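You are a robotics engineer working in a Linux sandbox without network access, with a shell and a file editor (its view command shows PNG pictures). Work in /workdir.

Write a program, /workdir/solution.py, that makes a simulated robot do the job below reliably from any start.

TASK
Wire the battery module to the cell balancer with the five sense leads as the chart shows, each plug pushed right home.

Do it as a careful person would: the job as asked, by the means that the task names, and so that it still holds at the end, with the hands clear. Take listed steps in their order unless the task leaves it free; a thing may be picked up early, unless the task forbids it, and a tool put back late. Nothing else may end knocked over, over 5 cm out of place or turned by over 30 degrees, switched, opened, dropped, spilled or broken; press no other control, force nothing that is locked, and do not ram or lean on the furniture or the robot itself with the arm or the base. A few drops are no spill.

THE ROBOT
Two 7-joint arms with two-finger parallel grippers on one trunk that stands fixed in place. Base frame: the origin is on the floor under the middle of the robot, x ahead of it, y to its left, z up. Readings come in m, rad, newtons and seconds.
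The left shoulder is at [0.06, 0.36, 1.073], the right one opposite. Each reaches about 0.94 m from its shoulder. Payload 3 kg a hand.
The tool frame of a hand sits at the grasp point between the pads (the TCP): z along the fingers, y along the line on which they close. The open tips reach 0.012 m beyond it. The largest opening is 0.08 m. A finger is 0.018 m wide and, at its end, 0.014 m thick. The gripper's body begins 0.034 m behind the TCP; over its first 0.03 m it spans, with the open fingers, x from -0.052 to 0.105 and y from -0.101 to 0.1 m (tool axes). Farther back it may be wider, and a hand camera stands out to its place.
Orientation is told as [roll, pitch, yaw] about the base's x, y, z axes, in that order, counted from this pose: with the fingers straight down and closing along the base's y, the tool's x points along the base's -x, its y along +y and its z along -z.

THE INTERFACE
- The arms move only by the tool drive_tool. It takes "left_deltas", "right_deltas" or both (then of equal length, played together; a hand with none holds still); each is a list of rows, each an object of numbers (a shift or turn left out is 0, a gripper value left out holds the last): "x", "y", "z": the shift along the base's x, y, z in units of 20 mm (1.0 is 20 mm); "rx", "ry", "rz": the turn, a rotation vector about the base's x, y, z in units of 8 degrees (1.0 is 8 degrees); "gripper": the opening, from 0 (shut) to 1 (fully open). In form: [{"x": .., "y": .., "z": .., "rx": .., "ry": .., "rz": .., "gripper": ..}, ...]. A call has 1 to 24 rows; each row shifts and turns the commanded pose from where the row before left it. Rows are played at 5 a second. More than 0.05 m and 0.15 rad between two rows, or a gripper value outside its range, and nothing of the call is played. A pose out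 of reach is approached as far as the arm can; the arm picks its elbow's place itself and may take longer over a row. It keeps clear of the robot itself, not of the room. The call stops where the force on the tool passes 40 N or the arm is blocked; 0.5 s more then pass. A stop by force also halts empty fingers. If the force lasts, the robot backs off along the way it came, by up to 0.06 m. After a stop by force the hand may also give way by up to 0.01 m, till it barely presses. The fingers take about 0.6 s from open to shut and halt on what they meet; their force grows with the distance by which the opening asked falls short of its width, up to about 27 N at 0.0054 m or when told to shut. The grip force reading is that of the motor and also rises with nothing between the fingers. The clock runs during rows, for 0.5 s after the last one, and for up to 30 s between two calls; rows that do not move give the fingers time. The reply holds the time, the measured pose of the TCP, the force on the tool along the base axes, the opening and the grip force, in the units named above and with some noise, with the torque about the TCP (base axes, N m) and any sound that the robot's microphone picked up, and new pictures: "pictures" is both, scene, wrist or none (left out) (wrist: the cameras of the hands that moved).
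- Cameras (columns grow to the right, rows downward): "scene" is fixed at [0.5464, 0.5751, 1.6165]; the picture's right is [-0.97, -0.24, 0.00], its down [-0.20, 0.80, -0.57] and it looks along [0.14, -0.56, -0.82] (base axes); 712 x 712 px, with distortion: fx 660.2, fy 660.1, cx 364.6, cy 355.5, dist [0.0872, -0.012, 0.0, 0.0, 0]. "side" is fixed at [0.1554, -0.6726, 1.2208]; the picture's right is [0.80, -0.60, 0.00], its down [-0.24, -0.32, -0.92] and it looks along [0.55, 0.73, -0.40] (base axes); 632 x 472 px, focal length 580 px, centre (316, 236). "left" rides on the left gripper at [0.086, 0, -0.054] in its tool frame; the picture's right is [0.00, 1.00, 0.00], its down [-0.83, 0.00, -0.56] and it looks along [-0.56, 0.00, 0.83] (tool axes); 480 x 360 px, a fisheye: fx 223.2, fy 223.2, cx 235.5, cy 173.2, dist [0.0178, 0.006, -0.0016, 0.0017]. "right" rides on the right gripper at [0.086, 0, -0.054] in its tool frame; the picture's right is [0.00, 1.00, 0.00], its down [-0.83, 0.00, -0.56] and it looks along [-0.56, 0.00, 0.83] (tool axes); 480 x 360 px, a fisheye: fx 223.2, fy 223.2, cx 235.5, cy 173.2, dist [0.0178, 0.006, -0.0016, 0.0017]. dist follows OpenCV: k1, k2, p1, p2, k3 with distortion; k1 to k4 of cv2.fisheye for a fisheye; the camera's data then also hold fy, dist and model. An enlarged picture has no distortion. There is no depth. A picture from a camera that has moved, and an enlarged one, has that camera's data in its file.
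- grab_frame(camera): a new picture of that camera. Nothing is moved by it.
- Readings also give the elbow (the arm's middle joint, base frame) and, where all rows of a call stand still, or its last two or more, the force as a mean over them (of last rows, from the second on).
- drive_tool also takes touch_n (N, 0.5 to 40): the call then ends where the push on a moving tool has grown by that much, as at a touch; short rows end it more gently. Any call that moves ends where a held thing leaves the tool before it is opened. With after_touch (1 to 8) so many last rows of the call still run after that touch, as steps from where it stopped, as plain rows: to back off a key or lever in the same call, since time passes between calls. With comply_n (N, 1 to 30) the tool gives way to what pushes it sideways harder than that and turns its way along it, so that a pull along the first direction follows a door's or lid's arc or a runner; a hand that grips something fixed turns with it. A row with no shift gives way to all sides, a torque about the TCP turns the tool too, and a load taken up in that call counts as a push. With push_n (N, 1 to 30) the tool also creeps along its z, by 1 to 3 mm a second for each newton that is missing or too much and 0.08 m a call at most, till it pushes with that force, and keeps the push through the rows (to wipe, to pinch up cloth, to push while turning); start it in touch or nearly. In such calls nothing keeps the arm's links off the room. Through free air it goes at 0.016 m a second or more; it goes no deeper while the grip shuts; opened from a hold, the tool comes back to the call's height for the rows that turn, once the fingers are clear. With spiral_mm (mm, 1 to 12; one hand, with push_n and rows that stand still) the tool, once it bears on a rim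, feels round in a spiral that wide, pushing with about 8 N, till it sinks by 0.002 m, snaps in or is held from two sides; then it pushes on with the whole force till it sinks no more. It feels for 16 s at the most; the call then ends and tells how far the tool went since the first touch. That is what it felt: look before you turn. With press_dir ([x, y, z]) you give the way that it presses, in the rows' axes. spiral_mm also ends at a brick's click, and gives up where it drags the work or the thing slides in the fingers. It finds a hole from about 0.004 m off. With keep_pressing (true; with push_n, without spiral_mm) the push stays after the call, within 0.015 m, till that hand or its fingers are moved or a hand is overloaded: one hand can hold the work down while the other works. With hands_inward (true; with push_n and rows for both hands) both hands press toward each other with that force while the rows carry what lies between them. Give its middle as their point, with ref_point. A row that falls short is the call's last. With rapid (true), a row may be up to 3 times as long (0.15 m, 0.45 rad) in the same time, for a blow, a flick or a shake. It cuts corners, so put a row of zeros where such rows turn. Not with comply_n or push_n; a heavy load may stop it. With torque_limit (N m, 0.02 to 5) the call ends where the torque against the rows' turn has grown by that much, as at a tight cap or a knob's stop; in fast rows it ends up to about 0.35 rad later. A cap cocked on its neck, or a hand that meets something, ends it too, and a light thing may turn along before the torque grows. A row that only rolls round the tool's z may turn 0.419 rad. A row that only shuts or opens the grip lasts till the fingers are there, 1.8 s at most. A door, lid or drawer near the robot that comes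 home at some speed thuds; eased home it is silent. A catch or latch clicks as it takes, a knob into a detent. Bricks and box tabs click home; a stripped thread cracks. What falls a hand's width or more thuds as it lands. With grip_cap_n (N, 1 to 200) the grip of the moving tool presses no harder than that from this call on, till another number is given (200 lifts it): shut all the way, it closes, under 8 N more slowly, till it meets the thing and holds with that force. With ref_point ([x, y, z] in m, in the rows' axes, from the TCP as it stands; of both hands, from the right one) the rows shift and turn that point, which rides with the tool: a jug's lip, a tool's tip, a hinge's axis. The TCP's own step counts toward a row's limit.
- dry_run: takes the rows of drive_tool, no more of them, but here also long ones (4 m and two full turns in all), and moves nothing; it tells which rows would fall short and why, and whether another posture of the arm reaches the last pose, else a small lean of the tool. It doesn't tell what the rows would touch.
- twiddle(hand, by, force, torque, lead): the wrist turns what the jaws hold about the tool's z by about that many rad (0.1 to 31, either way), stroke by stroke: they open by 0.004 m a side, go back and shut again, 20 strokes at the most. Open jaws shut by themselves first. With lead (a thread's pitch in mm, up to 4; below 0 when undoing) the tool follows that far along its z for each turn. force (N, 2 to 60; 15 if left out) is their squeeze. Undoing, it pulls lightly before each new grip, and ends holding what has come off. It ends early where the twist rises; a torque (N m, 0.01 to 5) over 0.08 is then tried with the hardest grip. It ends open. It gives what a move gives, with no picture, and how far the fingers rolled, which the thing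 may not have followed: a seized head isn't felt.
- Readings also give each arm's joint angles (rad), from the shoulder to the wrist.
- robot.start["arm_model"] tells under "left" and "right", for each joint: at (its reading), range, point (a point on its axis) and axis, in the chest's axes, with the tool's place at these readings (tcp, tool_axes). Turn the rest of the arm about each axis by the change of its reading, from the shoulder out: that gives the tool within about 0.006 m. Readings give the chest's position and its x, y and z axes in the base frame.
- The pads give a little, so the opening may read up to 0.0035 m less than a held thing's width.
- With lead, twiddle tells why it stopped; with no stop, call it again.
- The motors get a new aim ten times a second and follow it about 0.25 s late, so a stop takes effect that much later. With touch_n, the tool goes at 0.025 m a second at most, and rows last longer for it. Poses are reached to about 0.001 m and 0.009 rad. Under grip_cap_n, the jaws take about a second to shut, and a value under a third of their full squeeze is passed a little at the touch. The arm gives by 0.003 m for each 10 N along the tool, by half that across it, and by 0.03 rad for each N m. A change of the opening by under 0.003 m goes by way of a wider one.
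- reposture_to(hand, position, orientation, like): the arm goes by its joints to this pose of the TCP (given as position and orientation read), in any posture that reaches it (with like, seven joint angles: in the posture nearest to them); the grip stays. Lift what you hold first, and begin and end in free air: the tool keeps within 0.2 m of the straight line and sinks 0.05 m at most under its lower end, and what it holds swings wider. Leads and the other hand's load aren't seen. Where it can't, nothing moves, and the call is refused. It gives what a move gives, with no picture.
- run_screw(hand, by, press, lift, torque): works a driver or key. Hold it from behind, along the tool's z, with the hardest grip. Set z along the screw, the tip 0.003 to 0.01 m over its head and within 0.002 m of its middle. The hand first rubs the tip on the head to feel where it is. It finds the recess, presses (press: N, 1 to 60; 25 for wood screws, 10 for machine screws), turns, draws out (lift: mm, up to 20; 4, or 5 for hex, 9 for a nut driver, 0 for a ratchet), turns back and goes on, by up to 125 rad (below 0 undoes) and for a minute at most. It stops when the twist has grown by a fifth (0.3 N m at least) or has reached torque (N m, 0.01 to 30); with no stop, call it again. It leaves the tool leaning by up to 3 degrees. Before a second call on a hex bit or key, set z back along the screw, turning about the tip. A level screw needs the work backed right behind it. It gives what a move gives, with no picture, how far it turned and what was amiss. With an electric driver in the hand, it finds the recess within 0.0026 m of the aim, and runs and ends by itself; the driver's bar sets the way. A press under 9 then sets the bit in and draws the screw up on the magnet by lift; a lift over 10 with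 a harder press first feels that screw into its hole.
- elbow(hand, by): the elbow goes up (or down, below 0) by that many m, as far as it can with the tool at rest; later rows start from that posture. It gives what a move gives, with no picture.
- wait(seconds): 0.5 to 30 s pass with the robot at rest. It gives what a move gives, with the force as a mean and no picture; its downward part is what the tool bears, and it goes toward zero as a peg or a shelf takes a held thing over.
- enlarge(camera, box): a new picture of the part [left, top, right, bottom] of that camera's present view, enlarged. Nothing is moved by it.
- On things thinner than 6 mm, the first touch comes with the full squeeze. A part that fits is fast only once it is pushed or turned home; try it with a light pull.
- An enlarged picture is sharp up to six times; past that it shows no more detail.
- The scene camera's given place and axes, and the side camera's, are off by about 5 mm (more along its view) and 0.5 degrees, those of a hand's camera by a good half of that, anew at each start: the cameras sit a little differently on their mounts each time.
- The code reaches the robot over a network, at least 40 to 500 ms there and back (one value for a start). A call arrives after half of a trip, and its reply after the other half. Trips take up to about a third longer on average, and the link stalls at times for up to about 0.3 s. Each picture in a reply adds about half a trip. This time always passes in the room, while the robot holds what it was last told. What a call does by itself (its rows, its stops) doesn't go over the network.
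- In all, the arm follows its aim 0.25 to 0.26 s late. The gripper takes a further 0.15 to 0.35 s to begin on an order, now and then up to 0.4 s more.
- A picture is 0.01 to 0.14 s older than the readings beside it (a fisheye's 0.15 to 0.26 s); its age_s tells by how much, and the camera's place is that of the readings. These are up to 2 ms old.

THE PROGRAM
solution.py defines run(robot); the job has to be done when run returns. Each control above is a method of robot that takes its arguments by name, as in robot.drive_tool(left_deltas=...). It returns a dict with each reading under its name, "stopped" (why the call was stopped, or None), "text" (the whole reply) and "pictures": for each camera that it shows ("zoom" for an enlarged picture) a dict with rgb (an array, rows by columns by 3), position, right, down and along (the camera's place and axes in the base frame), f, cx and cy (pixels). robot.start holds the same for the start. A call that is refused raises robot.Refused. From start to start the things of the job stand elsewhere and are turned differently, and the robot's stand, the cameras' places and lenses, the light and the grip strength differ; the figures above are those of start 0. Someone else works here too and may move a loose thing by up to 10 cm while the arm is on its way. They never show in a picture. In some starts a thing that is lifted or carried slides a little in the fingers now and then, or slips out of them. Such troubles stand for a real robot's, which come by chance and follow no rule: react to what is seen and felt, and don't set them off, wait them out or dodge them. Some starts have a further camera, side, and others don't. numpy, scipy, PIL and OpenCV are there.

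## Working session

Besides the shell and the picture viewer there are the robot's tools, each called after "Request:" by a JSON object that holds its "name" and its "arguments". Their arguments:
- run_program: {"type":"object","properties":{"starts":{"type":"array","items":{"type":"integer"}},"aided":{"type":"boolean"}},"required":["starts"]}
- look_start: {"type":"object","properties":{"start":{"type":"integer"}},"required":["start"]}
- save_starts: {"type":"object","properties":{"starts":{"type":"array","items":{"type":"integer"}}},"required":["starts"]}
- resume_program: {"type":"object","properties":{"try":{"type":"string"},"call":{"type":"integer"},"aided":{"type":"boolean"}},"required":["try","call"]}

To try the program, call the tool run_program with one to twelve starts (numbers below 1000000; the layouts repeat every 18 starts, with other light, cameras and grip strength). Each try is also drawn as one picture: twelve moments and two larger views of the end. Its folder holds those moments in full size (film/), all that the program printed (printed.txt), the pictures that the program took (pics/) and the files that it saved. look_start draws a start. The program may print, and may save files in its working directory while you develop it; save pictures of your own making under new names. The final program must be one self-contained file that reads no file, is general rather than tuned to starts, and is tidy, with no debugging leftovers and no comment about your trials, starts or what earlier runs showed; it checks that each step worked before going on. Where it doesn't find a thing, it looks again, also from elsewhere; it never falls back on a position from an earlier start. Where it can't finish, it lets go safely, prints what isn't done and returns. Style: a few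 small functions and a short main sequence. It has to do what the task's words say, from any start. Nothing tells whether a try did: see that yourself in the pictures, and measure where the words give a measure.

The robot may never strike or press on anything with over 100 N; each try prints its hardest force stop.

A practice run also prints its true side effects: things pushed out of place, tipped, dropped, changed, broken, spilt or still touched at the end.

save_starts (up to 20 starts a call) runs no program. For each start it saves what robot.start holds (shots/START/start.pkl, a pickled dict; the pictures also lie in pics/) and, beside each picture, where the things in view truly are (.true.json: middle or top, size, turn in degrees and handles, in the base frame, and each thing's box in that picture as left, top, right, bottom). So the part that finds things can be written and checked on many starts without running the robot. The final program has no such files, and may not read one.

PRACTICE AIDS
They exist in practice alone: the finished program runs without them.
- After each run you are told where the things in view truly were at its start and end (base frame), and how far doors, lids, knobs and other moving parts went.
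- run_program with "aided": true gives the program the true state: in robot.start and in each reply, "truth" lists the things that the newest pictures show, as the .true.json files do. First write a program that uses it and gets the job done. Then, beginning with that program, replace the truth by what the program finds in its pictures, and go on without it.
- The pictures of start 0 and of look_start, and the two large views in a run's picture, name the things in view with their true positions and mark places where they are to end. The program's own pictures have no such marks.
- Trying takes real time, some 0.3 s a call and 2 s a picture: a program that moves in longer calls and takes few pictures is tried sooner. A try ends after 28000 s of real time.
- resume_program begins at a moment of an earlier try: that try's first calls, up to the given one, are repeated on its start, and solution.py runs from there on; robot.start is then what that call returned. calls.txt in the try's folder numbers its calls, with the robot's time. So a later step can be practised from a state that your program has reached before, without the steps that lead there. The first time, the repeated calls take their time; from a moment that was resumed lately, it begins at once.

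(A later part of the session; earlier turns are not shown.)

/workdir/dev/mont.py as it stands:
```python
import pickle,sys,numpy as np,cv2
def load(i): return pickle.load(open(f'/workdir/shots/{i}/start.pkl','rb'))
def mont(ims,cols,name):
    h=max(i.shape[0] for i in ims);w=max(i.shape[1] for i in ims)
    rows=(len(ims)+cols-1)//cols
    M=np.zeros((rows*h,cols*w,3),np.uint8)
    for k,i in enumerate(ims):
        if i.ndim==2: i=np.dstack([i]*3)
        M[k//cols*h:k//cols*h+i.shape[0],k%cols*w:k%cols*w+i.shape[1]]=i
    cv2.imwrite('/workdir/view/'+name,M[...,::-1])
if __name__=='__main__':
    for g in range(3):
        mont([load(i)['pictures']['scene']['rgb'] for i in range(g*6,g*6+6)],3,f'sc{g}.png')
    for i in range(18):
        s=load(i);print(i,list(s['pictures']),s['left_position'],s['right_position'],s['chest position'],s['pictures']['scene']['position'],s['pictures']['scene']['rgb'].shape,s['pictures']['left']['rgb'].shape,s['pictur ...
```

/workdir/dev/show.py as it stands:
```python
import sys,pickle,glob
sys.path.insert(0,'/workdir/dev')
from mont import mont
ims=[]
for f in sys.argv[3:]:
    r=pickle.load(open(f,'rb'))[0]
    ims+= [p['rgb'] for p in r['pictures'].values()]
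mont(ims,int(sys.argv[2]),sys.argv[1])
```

Request:
{"name": "run_program", "arguments": {"starts": [431,433,436,439,440,444,449,451,454,457,458,438]}}

```text
start 431: the program ran to its end; ended at 713 s after 298 calls; force stops 0; side effects: none; picture: runs/035_start431/film.png
truly, at the start (base frame, m): black sense lead middle [0.645, 0.266, 0.742]; black plug middle [0.635, 0.538, 0.747], turned -178.0 degrees; black plug middle [0.655, -0.006, 0.747], turned -178.0 degrees; white sense lead middle [0.576, 0.313, 0.742]; white plug middle [0.587, 0.585, 0.747], turned 178.0 degrees; white plug middle [0.566, 0.041, 0.747], turned 178.0 degrees; yellow sense lead middle [0.714, 0.271, 0.742]; yellow plug middle [0.707, 0.543, 0.747], turned -174.0 degrees; yellow plug middle [0.722, 0.0, 0.747], turned -179.0 degrees; blue sense lead middle [0.676, 0.116, 0.742]; blue plug middle [0.669, 0.388, 0.747], turned -179.0 degrees; blue plug middle [0.683, -0.156, 0.747], turned -179.0 degrees; red sense lead middle [0.73, 0.14, 0.744]; red plug middle [0.648, 0.396, 0.748], turned -155.0 degrees; red plug middle [0.77, -0.128, 0.747], turned -173.0 degrees
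truly, at the end (base frame, m): black sense lead middle [0.662, 0.283, 0.757]; black plug middle [0.76, 0.455, 0.79], turned 90.0 degrees; black plug middle [0.76, 0.155, 0.79], turned -90.0 degrees; white sense lead middle [0.637, 0.266, 0.76]; white plug middle [0.76, 0.415, 0.79], turned 90.0 degrees; white plug middle [0.76, 0.115, 0.79], turned -90.0 degrees; yellow sense lead middle [0.652, 0.231, 0.759]; yellow plug middle [0.76, 0.375, 0.79], turned 90.0 degrees; yellow plug middle [0.76, 0.075, 0.79], turned -90.0 degrees; blue sense lead middle [0.655, 0.155, 0.755]; blue plug middle [0.76, 0.335, 0.79], turned 90.0 degrees; blue plug middle [0.76, 0.035, 0.79], turned -90.0 degrees; red sense lead middle [0.659, 0.128, 0.757]; red plug middle [0.76, 0.295, 0.79], turned 90.0 degrees; red plug middle [0.76, -0.005, 0.79], turned -90.0 degrees
All five leads are plugged in.
{'shift': 3, 'haul': 1, 'plug_in': 10}

start 433: the program ran to its end; ended at 818 s after 332 calls; force stops 0; side effects: none; picture: runs/035_start433/film.png
truly, at the start (base frame, m): black sense lead middle [0.713, 0.302, 0.742]; black plug middle [0.771, 0.567, 0.747], turned 168.0 degrees; black plug middle [0.655, 0.036, 0.747], turned 168.0 degrees; white sense lead middle [0.592, 0.32, 0.742]; white plug middle [0.593, 0.588, 0.747], turned -180.0 degrees; white plug middle [0.592, 0.061, 0.747], turned 155.0 degrees; yellow sense lead middle [0.757, 0.173, 0.742]; yellow plug middle [0.716, 0.441, 0.747], turned -164.0 degrees; yellow plug middle [0.776, -0.099, 0.747], turned -176.0 degrees; blue sense lead middle [0.568, 0.229, 0.743]; blue plug middle [0.613, 0.493, 0.747], turned 175.0 degrees; blue plug middle [0.566, -0.035, 0.747], turned 180.0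 degrees; red sense lead middle [0.703, 0.057, 0.743]; red plug middle [0.708, 0.329, 0.747], turned -179.0 degrees; red plug middle [0.677, -0.213, 0.747], turned 173.0 degrees
truly, at the end (base frame, m): black sense lead middle [0.648, 0.306, 0.757]; black plug middle [0.76, 0.455, 0.79], turned 90.0 degrees; black plug middle [0.76, 0.155, 0.79], turned -90.0 degrees; white sense lead middle [0.644, 0.276, 0.761]; white plug middle [0.76, 0.415, 0.79], turned 90.0 degrees; white plug middle [0.76, 0.115, 0.79], turned -90.0 degrees; yellow sense lead middle [0.649, 0.221, 0.759]; yellow plug middle [0.76, 0.375, 0.79], turned 90.0 degrees; yellow plug middle [0.76, 0.075, 0.79], turned -90.0 degrees; blue sense lead middle [0.65, 0.201, 0.762]; blue plug middle [0.76, 0.335, 0.79], turned 90.0 degrees; blue plug middle [0.76, 0.035, 0.79], turned -90.0 degrees; red sense lead middle [0.64, 0.138, 0.758]; red plug middle [0.76, 0.295, 0.79], turned 90.0 degrees; red plug middle [0.76, -0.005, 0.79], turned -90.0 degrees
All five leads are plugged in.
{'shift': 5, 'plug_in': 11, 'trouble': 1, 'press': 1}

start 436: the program ran to its end; ended at 1071 s after 419 calls; force stops 0; side effects: none; picture: runs/035_start436/film.png
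truly, at the start (base frame, m): black sense lead middle [0.76, 0.266, 0.742]; black plug middle [0.772, 0.537, 0.747], turned 177.0 degrees; black plug middle [0.747, -0.006, 0.747], turned 177.0 degrees; white sense lead middle [0.628, 0.211, 0.742]; white plug middle [0.622, 0.483, 0.747], turned -179.0 degrees; white plug middle [0.635, -0.061, 0.747], turned -179.0 degrees; yellow sense lead middle [0.723, 0.188, 0.742]; yellow plug middle [0.726, 0.458, 0.747], turned -179.0 degrees; yellow plug middle [0.722, -0.082, 0.747], turned 176.0 degrees; blue sense lead middle [0.704, 0.001, 0.744]; blue plug middle [0.746, 0.266, 0.747], turned -178.0 degrees; blue plug middle [0.655, -0.265, 0.747], turned 171.0 degrees; red sense lead middle [0.696, 0.033, 0.742]; red plug middle [0.699, 0.3, 0.747], turned -178.0 degrees; red plug middle [0.701, -0.235, 0.747], turned 179.0 degrees; wiring chart middle [1.05, -0.142, 0.902], turned -73.0 degrees
truly, at the end (base frame, m): black sense lead middle [0.675, 0.244, 0.757]; black plug middle [0.76, 0.355, 0.79], turned 90.0 degrees; black plug middle [0.76, 0.055, 0.79], turned -100.0 degrees; white sense lead middle [0.641, 0.154, 0.759]; white plug middle [0.76, 0.315, 0.79], turned 90.0 degrees; white plug middle [0.76, 0.015, 0.79], turned -90.0 degrees; yellow sense lead middle [0.66, 0.091, 0.757]; yellow plug middle [0.76, 0.275, 0.79], turned 90.0 degrees; yellow plug middle [0.76, -0.025, 0.79], turned -90.0 degrees; blue sense lead middle [0.642, 0.075, 0.757]; blue plug middle [0.76, 0.235, 0.79], turned 90.0 degrees; blue plug middle [0.76, -0.065, 0.79], turned -90.0 degrees; red sense lead middle [0.651, 0.057, 0.757]; red plug middle [0.76, 0.195, 0.79], turned 91.0 degrees; red plug middle [0.76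, -0.105, 0.79], turned -90.0 degrees
All five leads are plugged in.
{'shift': 4, 'haul': 2, 'plug_in': 10}

start 439: the program ran to its end; ended at 757 s after 338 calls; force stops 0; side effects: none; picture: runs/035_start439/film.png
truly, at the start (base frame, m): black sense lead middle [0.658, 0.273, 0.742]; black plug middle [0.656, 0.545, 0.747], turned -180.0 degrees; black plug middle [0.66, 0.001, 0.747], turned -180.0 degrees; white sense lead middle [0.581, 0.275, 0.742]; white plug middle [0.577, 0.547, 0.747], turned -179.0 degrees; white plug middle [0.585, 0.003, 0.747], turned -175.0 degrees; yellow sense lead middle [0.742, 0.27, 0.743]; yellow plug middle [0.777, 0.537, 0.747], turned 160.0 degrees; yellow plug middle [0.714, 0.0, 0.747], turned 173.0 degrees; blue sense lead middle [0.605, 0.153, 0.742]; blue plug middle [0.619, 0.425, 0.747], turned 177.0 degrees; blue plug middle [0.587, -0.118, 0.747], turned 175.0 degrees; red sense lead middle [0.713, 0.152, 0.742]; red plug middle [0.697, 0.424, 0.747], turned -177.0 degrees; red plug middle [0.729, -0.119, 0.747], turned -177.0 degrees; wiring chart middle [1.059, 0.015, 0.902], turned -69.0 degrees
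truly, at the end (base frame, m): black sense lead middle [0.651, 0.279, 0.758]; black plug middle [0.76, 0.455, 0.79], turned -45.0 degrees; black plug middle [0.76, 0.155, 0.79], turned -90.0 degrees; white sense lead middle [0.638, 0.266, 0.759]; white plug middle [0.76, 0.415, 0.79], turned 90.0 degrees; white plug middle [0.76, 0.115, 0.79], turned -90.0 degrees; yellow sense lead middle [0.644, 0.235, 0.759]; yellow plug middle [0.76, 0.375, 0.79], turned 90.0 degrees; yellow plug middle [0.76, 0.075, 0.79], turned -90.0 degrees; blue sense lead middle [0.649, 0.179, 0.759]; blue plug middle [0.76, 0.335, 0.79], turned 90.0 degrees; blue plug middle [0.76, 0.035, 0.79], turned -90.0 degrees; red sense lead middle [0.654, 0.154, 0.757]; red plug middle [0.76, 0.295, 0.79], turned 90.0 degrees; red plug middle [0.76, -0.005, 0.79], turned -90.0 degrees
All five leads are plugged in.
{'shift': 4, 'haul': 1, 'plug_in': 10, 'trouble': 1, 'press': 1}

start 440: the program ran to its end; ended at 761 s after 323 calls; force stops 0; side effects: none; picture: runs/035_start440/film.png
truly, at the start (base frame, m): black sense lead middle [0.71, 0.349, 0.743]; black plug middle [0.754, 0.617, 0.747], turned 170.0 degrees; black plug middle [0.663, 0.082, 0.747], turned 171.0 degrees; white sense lead middle [0.613, 0.298, 0.742]; white plug middle [0.642, 0.568, 0.747], turned 174.0 degrees; white plug middle [0.585, 0.029, 0.747], turned 174.0 degrees; yellow sense lead middle [0.751, 0.267, 0.742]; yellow plug middle [0.777, 0.538, 0.747], turned 172.0 degrees; yellow plug middle [0.727, -0.004, 0.747], turned 175.0 degrees; blue sense lead middle [0.623, 0.23, 0.743]; blue plug middle [0.601, 0.5, 0.747], turned -177.0 degrees; blue plug middle [0.642, -0.04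, 0.747], turned -176.0 degrees; red sense lead middle [0.691, 0.217, 0.742]; red plug middle [0.697, 0.485, 0.747], turned 178.0 degrees; red plug middle [0.688, -0.051, 0.747], turned 179.0 degrees
truly, at the end (base frame, m): black sense lead middle [0.647, 0.329, 0.759]; black plug middle [0.76, 0.455, 0.79], turned 90.0 degrees; black plug middle [0.76, 0.155, 0.79], turned -90.0 degrees; white sense lead middle [0.644, 0.279, 0.758]; white plug middle [0.76, 0.415, 0.79], turned 90.0 degrees; white plug middle [0.76, 0.115, 0.79], turned -90.0 degrees; yellow sense lead middle [0.643, 0.207, 0.76]; yellow plug middle [0.76, 0.375, 0.79], turned 99.0 degrees; yellow plug middle [0.76, 0.075, 0.79], turned -90.0 degrees; blue sense lead middle [0.642, 0.2, 0.759]; blue plug middle [0.76, 0.335, 0.79], turned 90.0 degrees; blue plug middle [0.76, 0.035, 0.79], turned -90.0 degrees; red sense lead middle [0.647, 0.172, 0.763]; red plug middle [0.76, 0.295, 0.79], turned 90.0 degrees; red plug middle [0.76, -0.005, 0.79], turned -21.0 degrees
All five leads are plugged in.
{'shift': 4, 'haul': 1, 'plug_in': 10, 'press': 1}

start 444: the program ran to its end; ended at 594 s after 280 calls; force stops 0; side effects: none; picture: runs/035_start444/film.png
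truly, at the start (base frame, m): black sense lead middle [0.642, 0.247, 0.742]; black plug middle [0.645, 0.519, 0.747], turned 179.0 degrees; black plug middle [0.638, -0.025, 0.747], turned 179.0 degrees; white sense lead middle [0.578, 0.148, 0.742]; white plug middle [0.583, 0.419, 0.747], turned 179.0 degrees; white plug middle [0.57, -0.123, 0.747], turned 180.0 degrees; yellow sense lead middle [0.714, 0.227, 0.742]; yellow plug middle [0.686, 0.498, 0.747], turned -174.0 degrees; yellow plug middle [0.741, -0.043, 0.747], turned -174.0 degrees; blue sense lead middle [0.58, 0.05, 0.743]; blue plug middle [0.563, 0.318, 0.747], turned 172.0 degrees; blue plug middle [0.582, -0.216, 0.747], turned 165.0 degrees; red sense lead middle [0.685, 0.128, 0.743]; red plug middle [0.607, 0.387, 0.747], turned -151.0 degrees; red plug middle [0.736, -0.139, 0.747], turned -170.0 degrees
truly, at the end (base frame, m): black sense lead middle [0.642, 0.264, 0.758]; black plug middle [0.76, 0.405, 0.79], turned 90.0 degrees; black plug middle [0.76, 0.105, 0.79], turned -90.0 degrees; white sense lead middle [0.637, 0.208, 0.763]; white plug middle [0.76, 0.365, 0.79], turned 90.0 degrees; white plug middle [0.76, 0.065, 0.79], turned -90.0 degrees; yellow sense lead middle [0.649, 0.202, 0.761]; yellow plug middle [0.76, 0.325, 0.79], turned 90.0 degrees; yellow plug middle [0.76, 0.025, 0.79], turned 90.0 degrees; blue sense lead middle [0.651, 0.153, 0.766]; blue plug middle [0.76, 0.285, 0.79], turned 73.0 degrees; blue plug middle [0.76, -0.015, 0.79], turned -90.0 degrees; red sense lead middle [0.639, 0.104, 0.759]; red plug middle [0.76, 0.245, 0.79], turned 90.0 degrees; red plug middle [0.76, -0.055, 0.79], turned -90.0 degrees
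All five leads are plugged in.
{'shift': 2, 'haul': 1, 'plug_in': 10}

start 449: the program ran to its end; ended at 725 s after 334 calls; force stops 0; side effects: none; picture: runs/035_start449/film.png
truly, at the start (base frame, m): black sense lead middle [0.645, 0.266, 0.742]; black plug middle [0.635, 0.538, 0.747], turned -178.0 degrees; black plug middle [0.655, -0.006, 0.747], turned -178.0 degrees; white sense lead middle [0.576, 0.313, 0.742]; white plug middle [0.587, 0.585, 0.747], turned 178.0 degrees; white plug middle [0.566, 0.041, 0.747], turned 178.0 degrees; yellow sense lead middle [0.714, 0.271, 0.742]; yellow plug middle [0.707, 0.543, 0.747], turned -174.0 degrees; yellow plug middle [0.722, 0.0, 0.747], turned -179.0 degrees; blue sense lead middle [0.676, 0.116, 0.742]; blue plug middle [0.669, 0.388, 0.747], turned -179.0 degrees; blue plug middle [0.683, -0.156, 0.747], turned -179.0 degrees; red sense lead middle [0.73, 0.14, 0.744]; red plug middle [0.648, 0.396, 0.748], turned -155.0 degrees; red plug middle [0.77, -0.128, 0.747], turned -173.0 degrees
truly, at the end (base frame, m): black sense lead middle [0.656, 0.274, 0.76]; black plug middle [0.76, 0.455, 0.79], turned 90.0 degrees; black plug middle [0.76, 0.155, 0.79], turned -90.0 degrees; white sense lead middle [0.637, 0.266, 0.761]; white plug middle [0.76, 0.415, 0.79], turned 90.0 degrees; white plug middle [0.76, 0.115, 0.79], turned -90.0 degrees; yellow sense lead middle [0.642, 0.23, 0.761]; yellow plug middle [0.76, 0.375, 0.79], turned 90.0 degrees; yellow plug middle [0.76, 0.075, 0.79], turned -90.0 degrees; blue sense lead middle [0.644, 0.179, 0.758]; blue plug middle [0.76, 0.335, 0.79], turned 90.0 degrees; blue plug middle [0.76, 0.035, 0.79], turned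 -90.0 degrees; red sense lead middle [0.646, 0.143, 0.76]; red plug middle [0.76, 0.295, 0.79], turned 90.0 degrees; red plug middle [0.76, -0.005, 0.79], turned -90.0 degrees
All five leads are plugged in.
{'shift': 6, 'plug_in': 11, 'trouble': 2}

start 451: the program ran to its end; ended at 664 s after 312 calls; force stops 0; side effects: none; picture: runs/035_start451/film.png
truly, at the start (base frame, m): black sense lead middle [0.713, 0.302, 0.742]; black plug middle [0.77, 0.568, 0.747], turned 168.0 degrees; black plug middle [0.655, 0.036, 0.747], turned 168.0 degrees; white sense lead middle [0.592, 0.32, 0.742]; white plug middle [0.593, 0.588, 0.747], turned -180.0 degrees; white plug middle [0.592, 0.062, 0.747], turned 155.0 degrees; yellow sense lead middle [0.757, 0.173, 0.742]; yellow plug middle [0.716, 0.441, 0.747], turned -164.0 degrees; yellow plug middle [0.776, -0.098, 0.747], turned -176.0 degrees; blue sense lead middle [0.568, 0.229, 0.743]; blue plug middle [0.613, 0.493, 0.747], turned 175.0 degrees; blue plug middle [0.566, -0.035, 0.747], turned 180.0 degrees; red sense lead middle [0.703, 0.057, 0.743]; red plug middle [0.708, 0.329, 0.747], turned -179.0 degrees; red plug middle [0.677, -0.213, 0.747], turned 173.0 degrees
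truly, at the end (base frame, m): black sense lead middle [0.641, 0.307, 0.758]; black plug middle [0.76, 0.455, 0.79], turned 91.0 degrees; black plug middle [0.76, 0.155, 0.79], turned -90.0 degrees; white sense lead middle [0.637, 0.269, 0.761]; white plug middle [0.76, 0.415, 0.79], turned 90.0 degrees; white plug middle [0.76, 0.115, 0.79], turned -90.0 degrees; yellow sense lead middle [0.643, 0.209, 0.759]; yellow plug middle [0.76, 0.375, 0.79], turned 90.0 degrees; yellow plug middle [0.76, 0.075, 0.79], turned -90.0 degrees; blue sense lead middle [0.637, 0.187, 0.762]; blue plug middle [0.76, 0.335, 0.79], turned 90.0 degrees; blue plug middle [0.76, 0.035, 0.79], turned -90.0 degrees; red sense lead middle [0.651, 0.124, 0.758]; red plug middle [0.76, 0.295, 0.79], turned 90.0 degrees; red plug middle [0.76, -0.005, 0.79], turned -90.0 degrees
All five leads are plugged in.
{'shift': 5, 'trouble': 1, 'plug_in': 10}

start 454: the program ran to its end; ended at 686 s after 326 calls; force stops 0; side effects: none; picture: runs/035_start454/film.png
truly, at the start (base frame, m): black sense lead middle [0.76, 0.266, 0.742]; black plug middle [0.772, 0.537, 0.747], turned 177.0 degrees; black plug middle [0.747, -0.006, 0.747], turned 177.0 degrees; white sense lead middle [0.628, 0.211, 0.742]; white plug middle [0.622, 0.483, 0.747], turned -179.0 degrees; white plug middle [0.635, -0.061, 0.747], turned -179.0 degrees; yellow sense lead middle [0.723, 0.188, 0.742]; yellow plug middle [0.726, 0.458, 0.747], turned -179.0 degrees; yellow plug middle [0.722, -0.082, 0.747], turned 176.0 degrees; blue sense lead middle [0.704, 0.001, 0.744]; blue plug middle [0.746, 0.266, 0.747], turned -178.0 degrees; blue plug middle [0.655, -0.265, 0.747], turned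 171.0 degrees; red sense lead middle [0.696, 0.033, 0.742]; red plug middle [0.699, 0.3, 0.747], turned -178.0 degrees; red plug middle [0.701, -0.235, 0.747], turned 179.0 degrees
truly, at the end (base frame, m): black sense lead middle [0.665, 0.246, 0.758]; black plug middle [0.76, 0.355, 0.79], turned 90.0 degrees; black plug middle [0.76, 0.055, 0.79], turned -90.0 degrees; white sense lead middle [0.639, 0.161, 0.761]; white plug middle [0.76, 0.315, 0.79], turned 90.0 degrees; white plug middle [0.76, 0.015, 0.79], turned -90.0 degrees; yellow sense lead middle [0.65, 0.147, 0.755]; yellow plug middle [0.76, 0.275, 0.79], turned 90.0 degrees; yellow plug middle [0.76, -0.025, 0.79], turned -90.0 degrees; blue sense lead middle [0.647, 0.065, 0.758]; blue plug middle [0.76, 0.235, 0.79], turned 90.0 degrees; blue plug middle [0.76, -0.065, 0.79], turned -90.0 degrees; red sense lead middle [0.644, 0.053, 0.758]; red plug middle [0.76, 0.195, 0.79], turned 90.0 degrees; red plug middle [0.76, -0.105, 0.79], turned -90.0 degrees
All five leads are plugged in.
{'shift': 5, 'haul': 1, 'plug_in': 10}

start 457: the program ran to its end; ended at 534 s after 268 calls; force stops 0; side effects: none; picture: runs/035_start457/film.png
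truly, at the start (base frame, m): black sense lead middle [0.658, 0.273, 0.742]; black plug middle [0.656, 0.545, 0.747], turned -180.0 degrees; black plug middle [0.66, 0.001, 0.747], turned -180.0 degrees; white sense lead middle [0.581, 0.275, 0.742]; white plug middle [0.577, 0.547, 0.747], turned -179.0 degrees; white plug middle [0.585, 0.003, 0.747], turned -175.0 degrees; yellow sense lead middle [0.742, 0.27, 0.743]; yellow plug middle [0.777, 0.537, 0.747], turned 160.0 degrees; yellow plug middle [0.714, 0.0, 0.747], turned 173.0 degrees; blue sense lead middle [0.605, 0.153, 0.742]; blue plug middle [0.619, 0.425, 0.747], turned 177.0 degrees; blue plug middle [0.587, -0.118, 0.747], turned 175.0 degrees; red sense lead middle [0.713, 0.152, 0.742]; red plug middle [0.697, 0.424, 0.747], turned -177.0 degrees; red plug middle [0.729, -0.119, 0.747], turned -177.0 degrees
truly, at the end (base frame, m): black sense lead middle [0.657, 0.275, 0.757]; black plug middle [0.76, 0.455, 0.79], turned 90.0 degrees; black plug middle [0.76, 0.155, 0.79], turned -90.0 degrees; white sense lead middle [0.636, 0.267, 0.761]; white plug middle [0.76, 0.415, 0.79], turned 90.0 degrees; white plug middle [0.76, 0.115, 0.79], turned -90.0 degrees; yellow sense lead middle [0.64, 0.237, 0.76]; yellow plug middle [0.76, 0.375, 0.79], turned 90.0 degrees; yellow plug middle [0.76, 0.075, 0.79], turned -90.0 degrees; blue sense lead middle [0.642, 0.17, 0.76]; blue plug middle [0.76, 0.335, 0.79], turned 90.0 degrees; blue plug middle [0.76, 0.035, 0.79], turned -90.0 degrees; red sense lead middle [0.651, 0.165, 0.757]; red plug middle [0.76, 0.295, 0.79], turned 90.0 degrees; red plug middle [0.76, -0.005, 0.79], turned -90.0 degrees
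All five leads are plugged in.
{'shift': 1, 'haul': 1, 'plug_in': 10}

start 458: the program ran to its end; ended at 683 s after 322 calls; force stops 0; side effects: none; picture: runs/035_start458/film.png
truly, at the start (base frame, m): black sense lead middle [0.71, 0.349, 0.743]; black plug middle [0.754, 0.617, 0.747], turned 170.0 degrees; black plug middle [0.663, 0.082, 0.747], turned 171.0 degrees; white sense lead middle [0.613, 0.298, 0.742]; white plug middle [0.642, 0.568, 0.747], turned 174.0 degrees; white plug middle [0.585, 0.029, 0.747], turned 174.0 degrees; yellow sense lead middle [0.751, 0.267, 0.742]; yellow plug middle [0.777, 0.538, 0.747], turned 172.0 degrees; yellow plug middle [0.727, -0.004, 0.747], turned 175.0 degrees; blue sense lead middle [0.623, 0.23, 0.743]; blue plug middle [0.601, 0.5, 0.747], turned -177.0 degrees; blue plug middle [0.642, -0.04, 0.747], turned -176.0 degrees; red sense lead middle [0.691, 0.217, 0.742]; red plug middle [0.697, 0.485, 0.747], turned 178.0 degrees; red plug middle [0.688, -0.051, 0.747], turned 179.0 degrees
truly, at the end (base frame, m): black sense lead middle [0.648, 0.328, 0.759]; black plug middle [0.76, 0.455, 0.79], turned 90.0 degrees; black plug middle [0.76, 0.155, 0.79], turned -90.0 degrees; white sense lead middle [0.641, 0.276, 0.76]; white plug middle [0.76, 0.415, 0.79], turned 90.0 degrees; white plug middle [0.76, 0.115, 0.79], turned -90.0 degrees; yellow sense lead middle [0.649, 0.206, 0.76]; yellow plug middle [0.76, 0.375, 0.79], turned 77.0 degrees; yellow plug middle [0.76, 0.075, 0.79], turned -90.0 degrees; blue sense lead middle [0.641, 0.198, 0.759]; blue plug middle [0.76, 0.335, 0.79], turned 90.0 degrees; blue plug middle [0.76, 0.035, 0.79], turned -90.0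 degrees; red sense lead middle [0.651, 0.175, 0.761]; red plug middle [0.76, 0.295, 0.79], turned 90.0 degrees; red plug middle [0.76, -0.005, 0.79], turned -102.0 degrees
All five leads are plugged in.
{'shift': 3, 'haul': 1, 'plug_in': 10}

start 438: the program ran to its end; ended at 995 s after 435 calls; force stops 0; side effects: none; picture: runs/035_start438/film.png
truly, at the start (base frame, m): black sense lead middle [0.731, 0.115, 0.742]; black plug middle [0.74, 0.387, 0.747], turned 178.0 degrees; black plug middle [0.722, -0.157, 0.747], turned 178.0 degrees; white sense lead middle [0.622, 0.258, 0.742]; white plug middle [0.644, 0.529, 0.747], turned 175.0 degrees; white plug middle [0.599, -0.013, 0.747], turned 175.0 degrees; yellow sense lead middle [0.711, 0.231, 0.742]; yellow plug middle [0.709, 0.503, 0.747], turned -180.0 degrees; yellow plug middle [0.713, -0.04, 0.747], turned -180.0 degrees; blue sense lead middle [0.57, 0.068, 0.742]; blue plug middle [0.569, 0.34, 0.747], turned -180.0 degrees; blue plug middle [0.571, -0.204, 0.747], turned -180.0 degrees; red sense lead middle [0.662, 0.017, 0.742]; red plug middle [0.695, 0.287, 0.747], turned 173.0 degrees; red plug middle [0.63, -0.253, 0.747], turned 173.0 degrees
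truly, at the end (base frame, m): black sense lead middle [0.669, 0.259, 0.765]; black plug middle [0.76, 0.405, 0.79], turned 75.0 degrees; black plug middle [0.76, 0.105, 0.79], turned -128.0 degrees; white sense lead middle [0.638, 0.212, 0.757]; white plug middle [0.76, 0.365, 0.79], turned 90.0 degrees; white plug middle [0.76, 0.065, 0.79], turned -90.0 degrees; yellow sense lead middle [0.643, 0.188, 0.758]; yellow plug middle [0.76, 0.325, 0.79], turned 90.0 degrees; yellow plug middle [0.76, 0.025, 0.79], turned -90.0 degrees; blue sense lead middle [0.637, 0.134, 0.76]; blue plug middle [0.76, 0.285, 0.79], turned -95.0 degrees; blue plug middle [0.76, -0.015, 0.79], turned -90.0 degrees; red sense lead middle [0.65, 0.074, 0.757]; red plug middle [0.76, 0.245, 0.79], turned 90.0 degrees; red plug middle [0.76, -0.055, 0.79], turned -90.0 degrees
All five leads are plugged in.
{'shift': 3, 'haul': 4, 'plug_in': 11, 'hoist': 3}
```

```bash
cd /workdir && cat > dev/t60.py <<'E'
import glob,re,numpy as np,sys
P=re.compile(r'(\d+) ([\d.]+) drive ([lr]) (\d+) (\[.*?\]) (\[.*?\]) F (\[.*?\]) w ([-\d.]+) q \[.*?\](.*)')
n=0
for f in sorted(glob.glob(f'/workdir/runs/{sys.argv[1]}*/log.txt')):
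    L=open(f).read().split('\n'); step=''
    for i,l in enumerate(L):
        if l.startswith('# STEP'): step=l[7:]
        if not l.startswith('# guess'): continue
        seq=[];tr=''
        for m in L[i+1:]:
            if m.startswith('# ends'): break
            if m.startswith('# TROUBLE') and not tr: tr=m[10:50]
            g=P.match(m)
            if g: seq.append(dict(n=int(g[1]),h=g[3],rows=int(g[4]),p=eval(g[5]),F=eval(g[7]),w=float(g[8]),x=g[9]))
        if not seq: continue
        seq=[s for s in seq if s['h']==seq[0]['h']]
        k=[j for j in range(1,len(seq)) if seq[j]['w']<seq[j-1]['w']-0.002 and seq[j]['p'][2]<0.785 and seq[j]['rows']==1]
        n+=1; low=[]
        for s in seq[k[0]:] if k else []:
            if s['p'][2]>0.8: break
            low.append(f"{s['w']*1e3:.1f}@{(s['p'][2]-seq[k[0]]['p'][2])*1e3:.0f}")
        stops=[(s['n'],re.findall(r'limit at (\d+)',s['x'])[0]) for s in seq if 'passed its limit' in s['x']]
        pull=max([np.hypot(*s['F'][:2]) for s in seq if s['p'][0]<0.735 or s['p'][2]>0.82] or [0])
        if tr or stops or len(low)>2 or pull>5 or k and seq[k[0]]['w']>0.02: print(f.split('/')[-2][-3:],seq[0]['n'],step,L[i-1].split(']')[-1][-15:],*low,stops or '',tr,f'pull{pull:.0f}')
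print(n)
E
python3 dev/t60.py 035; grep "^# \(ends\|STEP\|TROUBLE\|hoist\|haul\)" runs/035_start438/log.txt | tail -22 | cut -c1-220
```

```text
431 49 ('balancer', 2) shift left (118, 18, 0.004) r-1 c0.00 m0.10 30.0@0 11.0@0   pull1
433 31 ('module', 4) shift left (242, 18, 0.004) r-2 c0.00 m0.10 29.8@0 11.4@0   pull1
433 171 ('balancer', 0) plug_in left (-28, 18.0, -0.005)  r3 c0.16 m0.20  a lead lies over the plug pull1
436 23 ('module', 4) shift left (232, 18, 0.004)  r0 c0.00 m0.10 30.4@0 11.7@0   pull1
436 45 ('balancer', 2) shift right (118, 18, 0.004) r-4 c0.00 m0.10 30.0@0 11.4@1   pull1
438 31 ('module', 4) shift left (-52, 18, -0.004) r-1 c0.00 m0.09 30.2@0 10.8@-0   pull1
438 63 ('balancer', 2) shift right (62, 18, -0.004) r-6 c0.00 m0.11 30.0@0 11.2@0   pull1
439 31 ('module', 4) shift left (232, 18, 0.004) r-2 c0.00 m0.11 16.0@0 21.1@0 21.1@6 15.2@7 15.2@-0 11.8@-0 11.4@-0   pull1
439 232 ('balancer', 0) shift left (-15, -32, 0.004) r-2 c0.15 m0.14  a lead lies over the plug pull1
449 49 ('balancer', 2) shift left (118, 18, 0.004) r-2 c0.00 m0.11 31.7@0 30.4@0   pull1
449 68 ('module', 3) shift left (-62, 18, -0.004) r-2 c0.00 m0.09 38.1@0 11.5@0   pull1
449 235 ('balancer', 0) plug_in left (-28, 18.0, -0.005)  r4 c0.00 m0.18  there is no room for the hand at the plu pull1
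449 286 ('balancer', 0) shift right (0, -42, 0.004)  r1 c0.17 m0.15  a lead lies over the plug pull1
451 31 ('module', 4) shift left (242, 18, 0.004) r-2 c0.00 m0.10 30.0@0 29.6@0  the left hand did not reach its place (s pull1
454 23 ('module', 4) shift left (232, 18, 0.004)  r0 c0.00 m0.10 31.2@0 30.3@0   pull2
454 40 ('balancer', 2) shift right (118, 18, 0.004) r-2 c0.00 m0.10 30.7@0 30.2@0   pull1
454 74 ('module', 3) shift left (-52, 18, -0.004) r-1 c0.00 m0.10 30.3@0 29.8@0   pull1
457 31 ('module', 4) shift left (232, 18, 0.004) r-1 c0.00 m0.10 29.9@0 11.0@0   pull1
180
# STEP ('balancer', 0) plug_in left (0, 18.0, -0.005)
# ends m0(122,-179,43)0/0.02 m1(129,154,85)0 m2(176,140,99)0 m3(211,51,88)0 m4(126,40,78)0
# STEP ('module', 4) plug_in left (0, 18.0, -0.005)
# ends m0(101,-183,69)0 m1(130,146,84)0 m2(177,140,99)0 m3(212,51,88)0
# STEP ('module', 3) plug_in left (0, 18.0, -0.005)
# ends m1(130,146,83)0 m2(177,140,99)0
# STEP ('module', 2) plug_in left (0, 18.0, -0.005)
# ends m1(129,144,83)0
# STEP ('module', 1) plug_in left (0, 18.0, -0.005)
# ends
# STEP ('balancer', 0) haul left (0, 18.0, -0.005)
# hoist [ 0.6523  0.0747  1.3357  0.     50.    ] [0.6223 0.0747 0.7407]
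# ends b0(174,-353,-99)0
# STEP ('balancer', 0) haul left (0, 18.0, -0.005)
# hoist [ 0.6523  0.0747  1.3357  0.     50.    ] [0.6223 0.0747 0.7407]
# ends b0(181,-383,-56)0
# STEP ('balancer', 0) haul left (0, 18.0, -0.005)
# hoist [ 0.6523  0.0747  1.3357  0.     50.    ] [0.6223 0.0747 0.7407]
# ends m0(189,-339,-174)0 b0(164,-352,-68)0
# STEP ('module', 0) plug_in left (0, 18.0, -0.005)
# ends b0(184,-77,-122)0/0.02
# STEP ('balancer', 0) plug_in left (0, 18.0, -0.005)
```

```bash
cd /workdir && grep -n "grab_frame\|^# STEP" runs/035_start438/log.txt | tail -42 | awk '{printf "%s ", $0 ~ /STEP/ ? "\n"$0"\n" : $1"/"$3}' | sed 's/[0-9]*://g'
```

```text
# STEP ('module', 3) plug_in left (0, 18.0, -0.005)
 233/left 234/right 237/left 238/right 241/left 242/right 
# STEP ('module', 2) plug_in left (0, 18.0, -0.005)
 260/left 261/right 264/left 265/right 268/left 269/right 
# STEP ('module', 1) plug_in left (0, 18.0, -0.005)
 288/left 289/right 292/left 293/right 296/left 297/right 
# STEP ('balancer', 0) haul left (0, 18.0, -0.005)
 318/left 319/right 322/left 323/right 326/left 327/right 
# STEP ('balancer', 0) haul left (0, 18.0, -0.005)
 352/left 353/right 356/left 357/right 360/left 361/right 
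# STEP ('balancer', 0) haul left (0, 18.0, -0.005)
 385/left 386/right 
# STEP ('module', 0) plug_in left (0, 18.0, -0.005)
 408/left 409/right 
# STEP ('balancer', 0) plug_in left (0, 18.0, -0.005)
 
```

```bash
cd /workdir && d=runs/035_start438; python3 dev/show.py a.png 3 $d/p289.pkl $d/p293.pkl $d/p292.pkl $d/p319.pkl $d/p323.pkl $d/p327.pkl $d/p353.pkl $d/p357.pkl $d/p386.pkl
```

```text
(no output)
```

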